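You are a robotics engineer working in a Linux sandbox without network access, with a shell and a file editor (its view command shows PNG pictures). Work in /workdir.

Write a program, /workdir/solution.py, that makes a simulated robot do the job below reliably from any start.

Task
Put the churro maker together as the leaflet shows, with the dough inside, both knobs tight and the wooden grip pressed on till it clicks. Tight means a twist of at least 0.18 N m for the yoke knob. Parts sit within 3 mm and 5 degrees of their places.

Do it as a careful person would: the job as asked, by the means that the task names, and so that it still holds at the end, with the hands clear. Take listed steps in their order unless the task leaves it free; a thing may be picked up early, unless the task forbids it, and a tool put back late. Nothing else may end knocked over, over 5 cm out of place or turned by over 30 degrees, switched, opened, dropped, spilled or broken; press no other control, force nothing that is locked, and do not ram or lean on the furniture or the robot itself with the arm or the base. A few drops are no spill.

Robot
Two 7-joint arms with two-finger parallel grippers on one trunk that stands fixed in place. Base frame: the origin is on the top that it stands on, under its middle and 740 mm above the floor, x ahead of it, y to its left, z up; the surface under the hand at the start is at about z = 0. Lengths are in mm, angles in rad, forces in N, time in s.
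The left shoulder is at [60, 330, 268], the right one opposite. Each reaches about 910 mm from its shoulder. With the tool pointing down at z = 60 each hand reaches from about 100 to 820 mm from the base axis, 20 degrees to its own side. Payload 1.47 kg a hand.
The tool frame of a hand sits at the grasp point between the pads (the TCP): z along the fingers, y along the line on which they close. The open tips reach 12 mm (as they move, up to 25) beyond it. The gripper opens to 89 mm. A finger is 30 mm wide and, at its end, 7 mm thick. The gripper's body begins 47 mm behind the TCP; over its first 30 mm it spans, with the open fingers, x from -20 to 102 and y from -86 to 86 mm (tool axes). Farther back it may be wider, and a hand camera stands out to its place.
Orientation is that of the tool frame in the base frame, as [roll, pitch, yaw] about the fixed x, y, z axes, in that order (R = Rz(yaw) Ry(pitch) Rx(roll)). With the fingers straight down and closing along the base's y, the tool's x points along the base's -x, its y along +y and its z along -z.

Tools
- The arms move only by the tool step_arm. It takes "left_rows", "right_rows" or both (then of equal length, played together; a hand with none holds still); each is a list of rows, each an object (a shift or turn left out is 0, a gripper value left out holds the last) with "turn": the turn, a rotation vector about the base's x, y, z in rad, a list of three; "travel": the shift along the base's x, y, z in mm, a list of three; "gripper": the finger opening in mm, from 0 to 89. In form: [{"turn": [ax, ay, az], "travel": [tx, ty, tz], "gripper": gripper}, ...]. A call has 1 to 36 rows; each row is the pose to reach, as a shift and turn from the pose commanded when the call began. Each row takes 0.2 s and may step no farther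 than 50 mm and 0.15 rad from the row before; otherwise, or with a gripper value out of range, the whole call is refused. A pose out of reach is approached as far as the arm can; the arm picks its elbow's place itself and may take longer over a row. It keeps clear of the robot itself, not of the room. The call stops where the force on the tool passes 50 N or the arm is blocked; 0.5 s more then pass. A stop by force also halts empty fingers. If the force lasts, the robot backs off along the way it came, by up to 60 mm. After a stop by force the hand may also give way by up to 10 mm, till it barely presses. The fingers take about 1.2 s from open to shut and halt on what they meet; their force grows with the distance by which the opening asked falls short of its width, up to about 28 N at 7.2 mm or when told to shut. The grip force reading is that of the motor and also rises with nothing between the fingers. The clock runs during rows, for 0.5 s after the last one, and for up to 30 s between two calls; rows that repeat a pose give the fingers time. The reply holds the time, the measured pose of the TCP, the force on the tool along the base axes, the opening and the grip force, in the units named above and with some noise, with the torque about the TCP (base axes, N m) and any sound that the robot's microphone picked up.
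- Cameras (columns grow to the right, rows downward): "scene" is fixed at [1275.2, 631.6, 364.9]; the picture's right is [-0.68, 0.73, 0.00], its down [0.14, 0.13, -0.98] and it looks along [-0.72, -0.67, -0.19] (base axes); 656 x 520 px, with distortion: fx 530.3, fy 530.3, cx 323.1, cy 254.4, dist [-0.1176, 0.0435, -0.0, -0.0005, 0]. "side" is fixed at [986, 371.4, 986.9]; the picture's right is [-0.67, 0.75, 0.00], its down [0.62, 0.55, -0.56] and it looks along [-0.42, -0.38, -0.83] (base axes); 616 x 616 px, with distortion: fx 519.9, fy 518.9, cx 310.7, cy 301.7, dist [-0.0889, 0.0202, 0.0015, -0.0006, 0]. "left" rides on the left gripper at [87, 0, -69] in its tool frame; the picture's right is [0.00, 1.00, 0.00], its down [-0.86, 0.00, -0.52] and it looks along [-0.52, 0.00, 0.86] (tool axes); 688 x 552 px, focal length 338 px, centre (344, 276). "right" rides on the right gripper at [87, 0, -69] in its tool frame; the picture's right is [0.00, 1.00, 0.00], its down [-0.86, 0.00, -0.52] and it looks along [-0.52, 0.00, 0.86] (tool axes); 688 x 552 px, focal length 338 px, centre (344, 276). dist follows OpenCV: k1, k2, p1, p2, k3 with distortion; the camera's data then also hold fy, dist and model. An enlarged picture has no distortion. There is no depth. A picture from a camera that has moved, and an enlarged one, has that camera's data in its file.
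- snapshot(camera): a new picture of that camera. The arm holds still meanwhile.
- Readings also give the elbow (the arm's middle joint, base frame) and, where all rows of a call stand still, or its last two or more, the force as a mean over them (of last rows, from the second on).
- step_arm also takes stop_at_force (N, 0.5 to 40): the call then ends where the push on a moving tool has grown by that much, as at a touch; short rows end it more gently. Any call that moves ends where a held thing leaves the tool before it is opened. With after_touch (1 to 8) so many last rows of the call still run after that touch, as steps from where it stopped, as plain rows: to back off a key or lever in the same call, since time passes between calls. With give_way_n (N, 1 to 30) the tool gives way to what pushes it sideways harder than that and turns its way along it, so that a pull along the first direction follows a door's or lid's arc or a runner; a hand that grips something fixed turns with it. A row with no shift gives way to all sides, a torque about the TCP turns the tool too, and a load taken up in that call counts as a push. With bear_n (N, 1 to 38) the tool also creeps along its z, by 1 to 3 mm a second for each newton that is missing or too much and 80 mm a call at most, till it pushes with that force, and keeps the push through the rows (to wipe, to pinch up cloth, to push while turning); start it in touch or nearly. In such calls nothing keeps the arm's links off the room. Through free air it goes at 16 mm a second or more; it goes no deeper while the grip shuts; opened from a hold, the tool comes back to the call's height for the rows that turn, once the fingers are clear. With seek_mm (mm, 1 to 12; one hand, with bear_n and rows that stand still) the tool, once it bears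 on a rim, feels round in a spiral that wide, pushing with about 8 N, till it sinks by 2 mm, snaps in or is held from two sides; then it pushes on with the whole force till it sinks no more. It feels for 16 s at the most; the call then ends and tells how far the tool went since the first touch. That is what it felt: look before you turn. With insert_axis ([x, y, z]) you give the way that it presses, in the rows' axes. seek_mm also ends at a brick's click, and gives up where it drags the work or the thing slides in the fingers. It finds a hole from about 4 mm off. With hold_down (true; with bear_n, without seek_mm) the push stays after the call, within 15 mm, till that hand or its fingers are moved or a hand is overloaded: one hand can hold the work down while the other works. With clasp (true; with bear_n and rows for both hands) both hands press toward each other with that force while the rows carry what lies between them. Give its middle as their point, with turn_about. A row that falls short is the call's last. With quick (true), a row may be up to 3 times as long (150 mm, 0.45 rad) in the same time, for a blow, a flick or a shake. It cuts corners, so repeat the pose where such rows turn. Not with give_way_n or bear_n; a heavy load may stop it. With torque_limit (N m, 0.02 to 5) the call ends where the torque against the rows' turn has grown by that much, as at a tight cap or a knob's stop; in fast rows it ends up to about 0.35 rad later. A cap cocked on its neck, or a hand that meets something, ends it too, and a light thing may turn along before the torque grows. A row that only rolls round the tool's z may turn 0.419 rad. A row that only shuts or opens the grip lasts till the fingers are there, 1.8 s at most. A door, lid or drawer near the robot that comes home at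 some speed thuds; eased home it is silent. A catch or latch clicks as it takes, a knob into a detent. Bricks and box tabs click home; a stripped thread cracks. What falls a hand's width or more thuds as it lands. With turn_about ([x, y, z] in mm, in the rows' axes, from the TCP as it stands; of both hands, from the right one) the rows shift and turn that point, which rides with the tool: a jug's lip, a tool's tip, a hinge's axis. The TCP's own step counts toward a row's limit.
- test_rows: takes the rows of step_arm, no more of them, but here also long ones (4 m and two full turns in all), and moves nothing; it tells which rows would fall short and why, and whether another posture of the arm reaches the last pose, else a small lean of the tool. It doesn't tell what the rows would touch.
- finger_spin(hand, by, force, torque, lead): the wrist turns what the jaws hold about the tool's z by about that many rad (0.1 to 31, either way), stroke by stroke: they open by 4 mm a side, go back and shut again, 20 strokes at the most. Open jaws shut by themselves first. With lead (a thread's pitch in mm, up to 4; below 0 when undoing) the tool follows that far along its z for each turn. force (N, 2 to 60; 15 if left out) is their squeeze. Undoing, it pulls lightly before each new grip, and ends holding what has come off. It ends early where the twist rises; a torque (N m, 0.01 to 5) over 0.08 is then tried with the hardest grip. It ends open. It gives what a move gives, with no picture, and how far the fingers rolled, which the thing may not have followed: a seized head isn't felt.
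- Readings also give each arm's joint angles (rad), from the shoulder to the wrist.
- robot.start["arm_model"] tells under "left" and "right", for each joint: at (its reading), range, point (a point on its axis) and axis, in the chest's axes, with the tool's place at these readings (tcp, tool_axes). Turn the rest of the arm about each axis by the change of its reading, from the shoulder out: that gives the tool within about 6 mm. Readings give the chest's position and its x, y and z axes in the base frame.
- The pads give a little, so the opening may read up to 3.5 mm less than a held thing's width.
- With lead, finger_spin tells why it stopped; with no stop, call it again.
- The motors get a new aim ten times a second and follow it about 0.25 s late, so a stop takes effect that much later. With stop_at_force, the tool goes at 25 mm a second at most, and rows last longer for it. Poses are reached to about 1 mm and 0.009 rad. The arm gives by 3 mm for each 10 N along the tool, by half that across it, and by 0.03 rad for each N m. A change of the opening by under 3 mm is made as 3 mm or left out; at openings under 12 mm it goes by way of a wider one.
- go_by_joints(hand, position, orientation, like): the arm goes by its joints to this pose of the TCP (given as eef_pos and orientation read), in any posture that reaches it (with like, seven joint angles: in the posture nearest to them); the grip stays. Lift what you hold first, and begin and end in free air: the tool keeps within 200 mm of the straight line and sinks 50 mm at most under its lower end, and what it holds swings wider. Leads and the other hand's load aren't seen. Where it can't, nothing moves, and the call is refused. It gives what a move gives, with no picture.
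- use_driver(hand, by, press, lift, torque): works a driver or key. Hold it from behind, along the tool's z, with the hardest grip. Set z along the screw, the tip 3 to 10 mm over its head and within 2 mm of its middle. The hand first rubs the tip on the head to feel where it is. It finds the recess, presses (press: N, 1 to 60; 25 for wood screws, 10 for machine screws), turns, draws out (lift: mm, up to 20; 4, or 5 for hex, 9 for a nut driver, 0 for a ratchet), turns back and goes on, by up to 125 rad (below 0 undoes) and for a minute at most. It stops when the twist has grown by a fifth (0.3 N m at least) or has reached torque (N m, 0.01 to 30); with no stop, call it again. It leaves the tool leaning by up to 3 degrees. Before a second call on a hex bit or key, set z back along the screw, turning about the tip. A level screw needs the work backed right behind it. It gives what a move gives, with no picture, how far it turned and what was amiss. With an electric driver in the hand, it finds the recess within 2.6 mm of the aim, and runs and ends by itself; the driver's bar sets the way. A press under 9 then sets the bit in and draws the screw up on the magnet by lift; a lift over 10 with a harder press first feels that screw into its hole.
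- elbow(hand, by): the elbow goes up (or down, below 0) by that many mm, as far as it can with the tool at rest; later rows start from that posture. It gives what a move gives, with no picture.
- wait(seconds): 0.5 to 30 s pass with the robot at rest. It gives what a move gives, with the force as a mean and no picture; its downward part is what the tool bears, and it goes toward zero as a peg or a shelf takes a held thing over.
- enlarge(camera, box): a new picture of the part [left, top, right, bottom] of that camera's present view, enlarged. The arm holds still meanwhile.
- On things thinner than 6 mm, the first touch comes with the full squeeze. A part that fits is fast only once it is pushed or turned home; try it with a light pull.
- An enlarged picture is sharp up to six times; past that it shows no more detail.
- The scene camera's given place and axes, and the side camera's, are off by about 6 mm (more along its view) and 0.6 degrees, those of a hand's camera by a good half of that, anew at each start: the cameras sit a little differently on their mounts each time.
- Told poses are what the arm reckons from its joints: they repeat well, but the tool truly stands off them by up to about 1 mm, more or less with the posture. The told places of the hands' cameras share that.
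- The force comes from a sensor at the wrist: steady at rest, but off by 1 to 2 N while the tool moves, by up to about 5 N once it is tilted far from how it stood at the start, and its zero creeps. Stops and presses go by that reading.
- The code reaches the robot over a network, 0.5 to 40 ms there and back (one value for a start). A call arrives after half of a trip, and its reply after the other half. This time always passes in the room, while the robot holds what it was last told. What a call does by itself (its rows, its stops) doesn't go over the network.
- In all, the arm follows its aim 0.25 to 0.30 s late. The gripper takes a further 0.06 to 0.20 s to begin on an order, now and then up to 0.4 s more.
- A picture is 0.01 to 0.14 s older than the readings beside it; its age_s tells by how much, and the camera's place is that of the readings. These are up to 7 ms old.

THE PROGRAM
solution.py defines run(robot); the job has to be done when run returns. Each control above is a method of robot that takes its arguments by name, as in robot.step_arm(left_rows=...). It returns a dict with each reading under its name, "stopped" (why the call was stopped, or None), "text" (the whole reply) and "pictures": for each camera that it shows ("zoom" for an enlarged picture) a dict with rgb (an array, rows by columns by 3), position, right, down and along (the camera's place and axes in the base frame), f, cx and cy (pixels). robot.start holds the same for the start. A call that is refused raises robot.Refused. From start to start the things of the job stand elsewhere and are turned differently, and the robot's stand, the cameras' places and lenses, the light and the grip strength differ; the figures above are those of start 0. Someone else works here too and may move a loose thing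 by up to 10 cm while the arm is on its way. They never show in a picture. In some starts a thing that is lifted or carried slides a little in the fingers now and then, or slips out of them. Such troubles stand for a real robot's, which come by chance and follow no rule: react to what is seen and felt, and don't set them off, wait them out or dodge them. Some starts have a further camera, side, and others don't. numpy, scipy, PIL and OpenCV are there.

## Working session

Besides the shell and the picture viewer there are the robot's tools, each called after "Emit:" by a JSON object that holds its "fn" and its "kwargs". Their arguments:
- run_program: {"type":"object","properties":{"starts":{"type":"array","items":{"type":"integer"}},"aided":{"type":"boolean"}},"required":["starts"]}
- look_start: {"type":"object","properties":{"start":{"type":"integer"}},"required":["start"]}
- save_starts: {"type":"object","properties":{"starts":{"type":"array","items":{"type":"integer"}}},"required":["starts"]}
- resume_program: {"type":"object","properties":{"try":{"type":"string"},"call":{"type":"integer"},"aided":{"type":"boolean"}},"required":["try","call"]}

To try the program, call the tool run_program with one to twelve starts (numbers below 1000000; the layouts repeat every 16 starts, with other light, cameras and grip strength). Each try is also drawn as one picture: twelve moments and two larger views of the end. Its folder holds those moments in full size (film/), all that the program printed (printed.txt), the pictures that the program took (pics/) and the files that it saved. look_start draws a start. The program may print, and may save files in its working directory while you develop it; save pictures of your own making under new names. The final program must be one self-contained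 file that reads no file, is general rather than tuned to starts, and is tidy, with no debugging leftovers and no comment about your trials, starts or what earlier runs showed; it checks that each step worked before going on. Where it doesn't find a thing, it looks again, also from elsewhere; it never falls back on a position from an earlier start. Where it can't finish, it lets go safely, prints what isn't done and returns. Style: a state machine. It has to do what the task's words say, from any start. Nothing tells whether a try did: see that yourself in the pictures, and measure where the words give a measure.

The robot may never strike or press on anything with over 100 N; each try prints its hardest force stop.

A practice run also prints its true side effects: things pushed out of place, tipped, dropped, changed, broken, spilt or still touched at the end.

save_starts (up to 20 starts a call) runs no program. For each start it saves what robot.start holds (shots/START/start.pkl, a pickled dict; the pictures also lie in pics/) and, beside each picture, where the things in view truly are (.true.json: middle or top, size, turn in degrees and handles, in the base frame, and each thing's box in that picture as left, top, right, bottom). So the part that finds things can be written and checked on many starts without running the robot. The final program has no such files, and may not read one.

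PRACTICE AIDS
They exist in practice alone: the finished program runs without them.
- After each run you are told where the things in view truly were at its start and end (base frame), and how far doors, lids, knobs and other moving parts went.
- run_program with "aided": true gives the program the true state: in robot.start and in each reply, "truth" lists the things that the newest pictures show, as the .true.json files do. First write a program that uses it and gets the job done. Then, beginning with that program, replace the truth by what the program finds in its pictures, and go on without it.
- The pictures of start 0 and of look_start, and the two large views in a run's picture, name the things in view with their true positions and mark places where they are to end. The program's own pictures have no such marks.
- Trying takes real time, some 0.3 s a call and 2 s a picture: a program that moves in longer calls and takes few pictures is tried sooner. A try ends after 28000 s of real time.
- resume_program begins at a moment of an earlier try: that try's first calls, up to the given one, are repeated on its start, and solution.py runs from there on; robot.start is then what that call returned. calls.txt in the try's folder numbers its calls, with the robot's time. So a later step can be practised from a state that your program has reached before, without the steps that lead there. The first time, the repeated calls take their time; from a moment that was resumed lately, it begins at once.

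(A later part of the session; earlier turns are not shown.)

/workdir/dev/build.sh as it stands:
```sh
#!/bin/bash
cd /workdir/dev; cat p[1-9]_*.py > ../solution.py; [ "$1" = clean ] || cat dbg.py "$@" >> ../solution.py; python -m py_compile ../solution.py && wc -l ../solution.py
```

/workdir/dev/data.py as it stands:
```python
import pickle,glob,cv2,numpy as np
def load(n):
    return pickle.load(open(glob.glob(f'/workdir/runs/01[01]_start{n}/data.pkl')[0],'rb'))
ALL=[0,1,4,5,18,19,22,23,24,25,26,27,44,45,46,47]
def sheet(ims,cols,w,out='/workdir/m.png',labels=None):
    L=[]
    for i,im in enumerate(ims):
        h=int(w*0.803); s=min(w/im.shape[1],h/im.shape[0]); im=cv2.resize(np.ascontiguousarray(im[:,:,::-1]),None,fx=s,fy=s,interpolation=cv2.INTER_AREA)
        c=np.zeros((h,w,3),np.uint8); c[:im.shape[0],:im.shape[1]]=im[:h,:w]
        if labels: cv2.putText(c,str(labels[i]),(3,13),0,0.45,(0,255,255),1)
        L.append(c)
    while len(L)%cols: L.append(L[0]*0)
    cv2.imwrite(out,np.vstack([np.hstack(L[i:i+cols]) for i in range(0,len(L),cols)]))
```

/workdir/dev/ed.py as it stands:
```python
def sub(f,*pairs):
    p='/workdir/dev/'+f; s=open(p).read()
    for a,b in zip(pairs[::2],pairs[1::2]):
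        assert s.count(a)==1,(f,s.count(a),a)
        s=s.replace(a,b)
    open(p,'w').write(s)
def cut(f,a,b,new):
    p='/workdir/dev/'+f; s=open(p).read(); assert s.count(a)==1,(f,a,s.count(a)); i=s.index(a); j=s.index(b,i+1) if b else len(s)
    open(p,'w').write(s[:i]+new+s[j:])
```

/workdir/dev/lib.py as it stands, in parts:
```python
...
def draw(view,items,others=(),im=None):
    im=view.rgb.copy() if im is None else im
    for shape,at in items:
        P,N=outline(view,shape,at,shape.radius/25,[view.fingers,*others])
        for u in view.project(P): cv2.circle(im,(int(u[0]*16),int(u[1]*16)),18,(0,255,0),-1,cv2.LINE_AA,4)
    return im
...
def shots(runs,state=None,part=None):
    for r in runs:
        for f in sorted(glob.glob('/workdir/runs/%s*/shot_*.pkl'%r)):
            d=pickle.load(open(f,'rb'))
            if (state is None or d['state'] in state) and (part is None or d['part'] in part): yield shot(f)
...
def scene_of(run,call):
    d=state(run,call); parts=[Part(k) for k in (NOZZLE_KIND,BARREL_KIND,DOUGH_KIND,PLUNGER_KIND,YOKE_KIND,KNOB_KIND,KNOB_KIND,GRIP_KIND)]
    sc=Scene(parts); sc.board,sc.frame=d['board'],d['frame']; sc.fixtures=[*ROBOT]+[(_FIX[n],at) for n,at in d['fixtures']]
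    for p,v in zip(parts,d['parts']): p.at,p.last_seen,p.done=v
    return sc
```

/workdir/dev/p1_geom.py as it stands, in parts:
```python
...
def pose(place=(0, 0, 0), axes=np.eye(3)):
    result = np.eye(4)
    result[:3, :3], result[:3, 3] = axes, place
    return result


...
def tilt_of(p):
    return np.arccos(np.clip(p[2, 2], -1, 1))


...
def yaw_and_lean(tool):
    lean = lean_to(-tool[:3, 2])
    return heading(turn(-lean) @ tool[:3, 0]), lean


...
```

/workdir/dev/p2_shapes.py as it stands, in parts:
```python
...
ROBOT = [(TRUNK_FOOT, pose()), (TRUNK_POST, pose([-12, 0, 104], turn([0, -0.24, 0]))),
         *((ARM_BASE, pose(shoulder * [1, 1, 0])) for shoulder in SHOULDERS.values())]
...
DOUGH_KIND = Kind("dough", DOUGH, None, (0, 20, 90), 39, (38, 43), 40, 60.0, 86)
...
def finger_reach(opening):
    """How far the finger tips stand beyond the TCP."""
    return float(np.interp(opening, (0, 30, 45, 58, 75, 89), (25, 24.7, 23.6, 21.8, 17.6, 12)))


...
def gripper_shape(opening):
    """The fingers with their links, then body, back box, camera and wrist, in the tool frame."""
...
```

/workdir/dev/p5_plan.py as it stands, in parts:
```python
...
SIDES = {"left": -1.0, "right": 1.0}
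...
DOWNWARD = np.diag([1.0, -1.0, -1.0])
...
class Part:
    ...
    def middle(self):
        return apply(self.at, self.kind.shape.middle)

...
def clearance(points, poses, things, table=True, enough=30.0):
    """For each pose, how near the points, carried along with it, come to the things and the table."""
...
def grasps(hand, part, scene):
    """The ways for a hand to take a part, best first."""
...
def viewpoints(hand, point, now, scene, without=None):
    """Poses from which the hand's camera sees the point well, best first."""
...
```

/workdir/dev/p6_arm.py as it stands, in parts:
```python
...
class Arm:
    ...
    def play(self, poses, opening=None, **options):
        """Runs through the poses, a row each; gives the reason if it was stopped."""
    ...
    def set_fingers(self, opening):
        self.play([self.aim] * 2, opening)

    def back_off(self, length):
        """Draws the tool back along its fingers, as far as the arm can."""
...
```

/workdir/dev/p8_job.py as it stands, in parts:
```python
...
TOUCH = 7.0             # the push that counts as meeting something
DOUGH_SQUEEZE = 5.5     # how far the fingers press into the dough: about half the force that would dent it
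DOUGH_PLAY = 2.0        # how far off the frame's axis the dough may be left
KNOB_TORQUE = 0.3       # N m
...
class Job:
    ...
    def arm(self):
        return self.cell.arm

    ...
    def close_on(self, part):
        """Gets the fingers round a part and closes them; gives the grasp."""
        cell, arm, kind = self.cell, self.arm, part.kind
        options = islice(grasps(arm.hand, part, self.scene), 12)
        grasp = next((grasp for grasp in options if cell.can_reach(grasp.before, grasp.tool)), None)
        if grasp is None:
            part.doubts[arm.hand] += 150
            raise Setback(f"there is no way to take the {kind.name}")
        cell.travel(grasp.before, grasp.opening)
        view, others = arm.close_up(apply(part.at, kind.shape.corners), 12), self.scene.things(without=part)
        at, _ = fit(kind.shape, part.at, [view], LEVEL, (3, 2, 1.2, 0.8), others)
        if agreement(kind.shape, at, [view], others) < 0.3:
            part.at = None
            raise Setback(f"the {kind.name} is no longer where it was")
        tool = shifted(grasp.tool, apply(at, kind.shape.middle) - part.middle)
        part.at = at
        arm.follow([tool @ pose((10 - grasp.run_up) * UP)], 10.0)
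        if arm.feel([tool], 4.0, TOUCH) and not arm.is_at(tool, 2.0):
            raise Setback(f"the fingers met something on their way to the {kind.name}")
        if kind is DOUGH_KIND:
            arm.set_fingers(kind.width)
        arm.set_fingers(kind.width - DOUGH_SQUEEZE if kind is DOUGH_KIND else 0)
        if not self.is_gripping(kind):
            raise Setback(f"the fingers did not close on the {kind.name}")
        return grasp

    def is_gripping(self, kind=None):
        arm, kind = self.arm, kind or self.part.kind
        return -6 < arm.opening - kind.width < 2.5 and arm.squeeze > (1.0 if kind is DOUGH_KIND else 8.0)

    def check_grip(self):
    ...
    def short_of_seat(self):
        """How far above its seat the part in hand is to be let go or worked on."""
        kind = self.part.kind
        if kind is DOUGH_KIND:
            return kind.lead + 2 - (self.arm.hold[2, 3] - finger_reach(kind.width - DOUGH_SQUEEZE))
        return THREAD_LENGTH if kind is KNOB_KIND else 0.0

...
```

```bash
cd /workdir/dev; cat > x.py <<'E'
from lib import *
np.set_printoptions(precision=2,suppress=True,linewidth=170)
for s in shots(['028_start74'],['grasp'],['knob']):
    v=s['view']; print(s['call'],v.tool[:3,3],np.degrees(yaw_and_lean(v.tool)[0]))
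    if s['call']>300:
        t=pose([94.9,-3.7,38.5],v.tool[:3,:3]); print(clearance(gripper_shape(45).skin,t[None],ROBOT))
        sheet([draw(v,ROBOT[:2])]+[draw(x['view'],ROBOT[:2]) for x in shots(['028_start74']) if x['call'] in (238,241)],3,600)
import t_plan,time
for n in t_plan.S:
    sc=t_plan.scene_of(n)
    for p in sc.parts:
        if p.middle[0]<170:
            line='%d %s %s'%(n,p.kind.name,p.middle.round())
            for h in SIDES:
                g=next(grasps(h,p,sc),None); vp=list(islice(viewpoints(h,p.middle,pose([300,0,300],DOWNWARD),sc,p),30))
                line+=' | %s views %d '%(h,len(vp))+('none' if g is None else '%.0f slant %.0f tilt %.0f yaw %.0f rest %s'%(g.cost,180-np.degrees(tilt_of(g.hold.at)),180-np.degrees(tilt_of(g.tool)),np.degrees(yaw_and_lean(g.tool)[0]),g.hold.rest))
            print(line,flush=True)
E
OMP_NUM_THREADS=1 python x.py
```

```text
219 [ 212.1 -171.    72.8] -81.53210009129411
314 [96.2 -1.7 60.6] 31.913886067411827
[-5.98]
0 knob [ 161. -135.   22.] | left views 30 14 slant 0 tilt 0 yaw -70 rest None | right views 30 98 slant 14 tilt 14 yaw 70 rest -0.0
0 grip [132.   9.  28.] | left views 30 12 slant 0 tilt 0 yaw -10 rest None | right views 30 10 slant 0 tilt 0 yaw 20 rest None
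1 knob [ 90. -70.  14.] | left views 30 245 slant 124 tilt 37 yaw -172 rest 1.5707963267948966 | right views 30 248 slant 124 tilt 37 yaw 8 rest -1.5707963267948966
5 grip [121. -72.  28.] | left views 30 7 slant 0 tilt 0 yaw -70 rest None | right views 30 96 slant 14 tilt 14 yaw 20 rest -0.0
18 grip [ 165. -146.   28.] | left views 30 17 slant 0 tilt 0 yaw -70 rest None | right views 30 95 slant 14 tilt 14 yaw 70 rest -0.0
19 knob [ 129. -105.   22.] | left views 30 10 slant 0 tilt 0 yaw -60 rest None | right views 30 98 slant 14 tilt 14 yaw 70 rest -0.0
22 knob [146. -45.  22.] | left views 30 7 slant 0 tilt 0 yaw -70 rest None | right views 30 13 slant 0 tilt 0 yaw 110 rest None
23 knob [129.  10.  22.] | left views 30 12 slant 0 tilt 0 yaw -10 rest None | right views 30 10 slant 0 tilt 0 yaw 20 rest None
24 knob [137. -87.  22.] | left views 30 8 slant 0 tilt 0 yaw -70 rest None | right views 30 95 slant 14 tilt 14 yaw 80 rest -0.0
24 grip [102. -12.  28.] | left views 30 94 slant 14 tilt 14 yaw 0 rest -0.0 | right views 30 96 slant 14 tilt 14 yaw 0 rest -0.0
25 knob [ 140. -135.   22.] | left views 30 18 slant 0 tilt 0 yaw -60 rest None | right views 30 99 slant 14 tilt 14 yaw 80 rest -0.0
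25 grip [162.   1.  28.] | left views 30 7 slant 0 tilt 0 yaw -60 rest None | right views 30 7 slant 0 tilt 0 yaw 60 rest None
26 knob [95. -3. 10.] | left views 30 103 slant 24 tilt 24 yaw 0 rest -0.0 | right views 30 103 slant 24 tilt 24 yaw 0 rest -0.0
27 knob [149. -66.  22.] | left views 30 5 slant 0 tilt 0 yaw -90 rest None | right views 30 13 slant 0 tilt 0 yaw 80 rest None
44 knob [ 74. -97.  22.] | left views 30 11 slant 0 tilt 0 yaw -40 rest None | right views 30 113 slant 14 tilt 14 yaw 70 rest -0.0
45 knob [113. -80.  22.] | left views 30 8 slant 0 tilt 0 yaw -60 rest None | right views 30 102 slant 14 tilt 14 yaw 10 rest -0.0
46 knob [ 89. -20.  22.] | left views 30 102 slant 24 tilt 24 yaw -10 rest -0.0 | right views 30 105 slant 24 tilt 24 yaw 180 rest 0.0
46 grip [131. -92.  28.] | left views 30 9 slant 0 tilt 0 yaw -60 rest None | right views 30 92 slant 14 tilt 14 yaw 80 rest -0.0
47 knob [128.  15.  22.] | left views 30 12 slant 0 tilt 0 yaw -10 rest None | right views 30 10 slant 0 tilt 0 yaw 20 rest None
47 grip [ 160. -101.   28.] | left views 30 9 slant 0 tilt 0 yaw -80 rest None | right views 30 91 slant 14 tilt 14 yaw 80 rest -0.0
```

View /workdir/m.png

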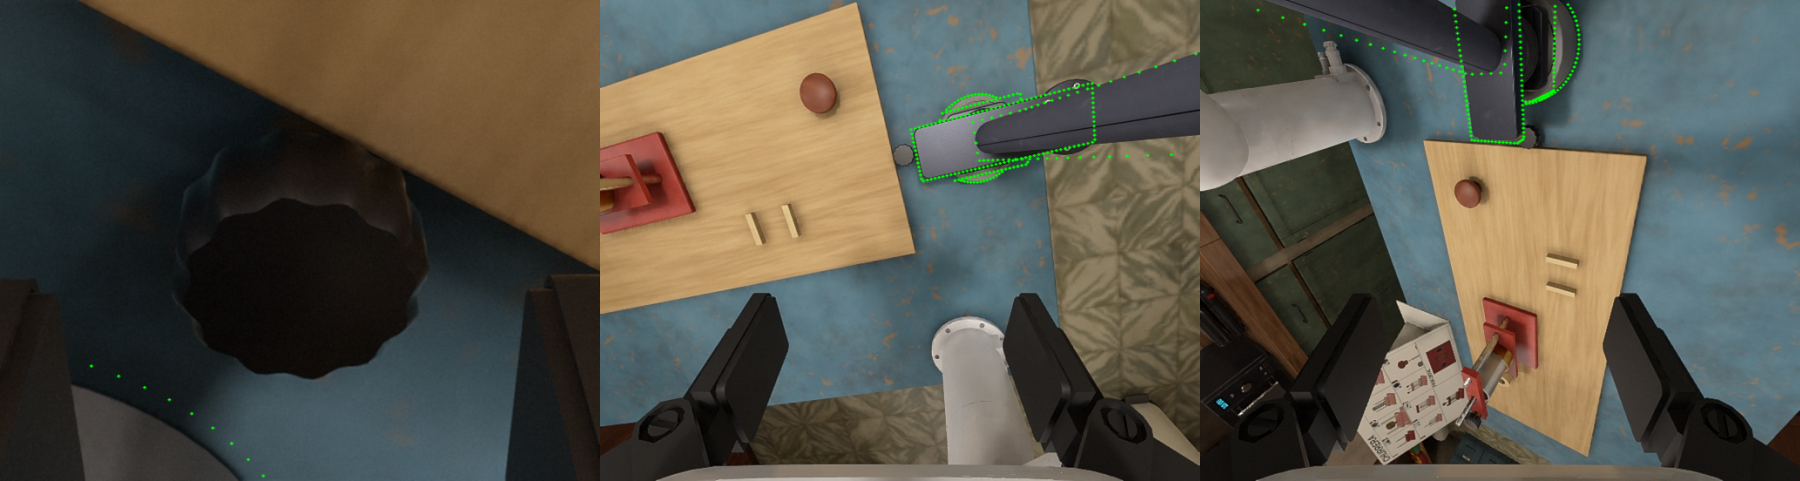

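```bash
cd /workdir/dev; cat > x.py <<'E'
from ed import *
sub('p8_job.py','''DOUGH_SQUEEZE = 5.5     # how far the fingers press into the dough: about half the force that would dent it
''','''DOUGH_OPENINGS = (39.0, 33.5, 30.3)     # the steps in which the fingers close on the dough
DOUGH_SQUEEZE = 2.7     # enough to carry the dough, and well under the force that would dent it
''','''        if kind is DOUGH_KIND:
            arm.set_fingers(kind.width)
        arm.set_fingers(kind.width - DOUGH_SQUEEZE if kind is DOUGH_KIND else 0)
''','''        for opening in DOUGH_OPENINGS if kind is DOUGH_KIND else (0,):
            arm.set_fingers(opening)
            if opening < kind.width and arm.squeeze > DOUGH_SQUEEZE:
                break
''','''        return -6 < arm.opening - kind.width < 2.5 and arm.squeeze > (1.0 if kind is DOUGH_KIND else 8.0)
''','''        give, least_squeeze = (10, 1.0) if kind is DOUGH_KIND else (6, 8.0)
        return -give < arm.opening - kind.width < 2.5 and arm.squeeze > least_squeeze
''','finger_reach(kind.width - DOUGH_SQUEEZE)','finger_reach(self.arm.opening)')
sub('p6_arm.py','''        self.play([self.aim] * 2, opening)

    def back_off''','''        """Opens or closes the fingers; a stop halts them too, so they are told once more then."""
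        if self.play([self.aim] * 2, opening):
            self.play([self.aim] * 2, opening)

    def back_off''')
E
python x.py; ./build.sh
```

```text
1987 ../solution.py
```

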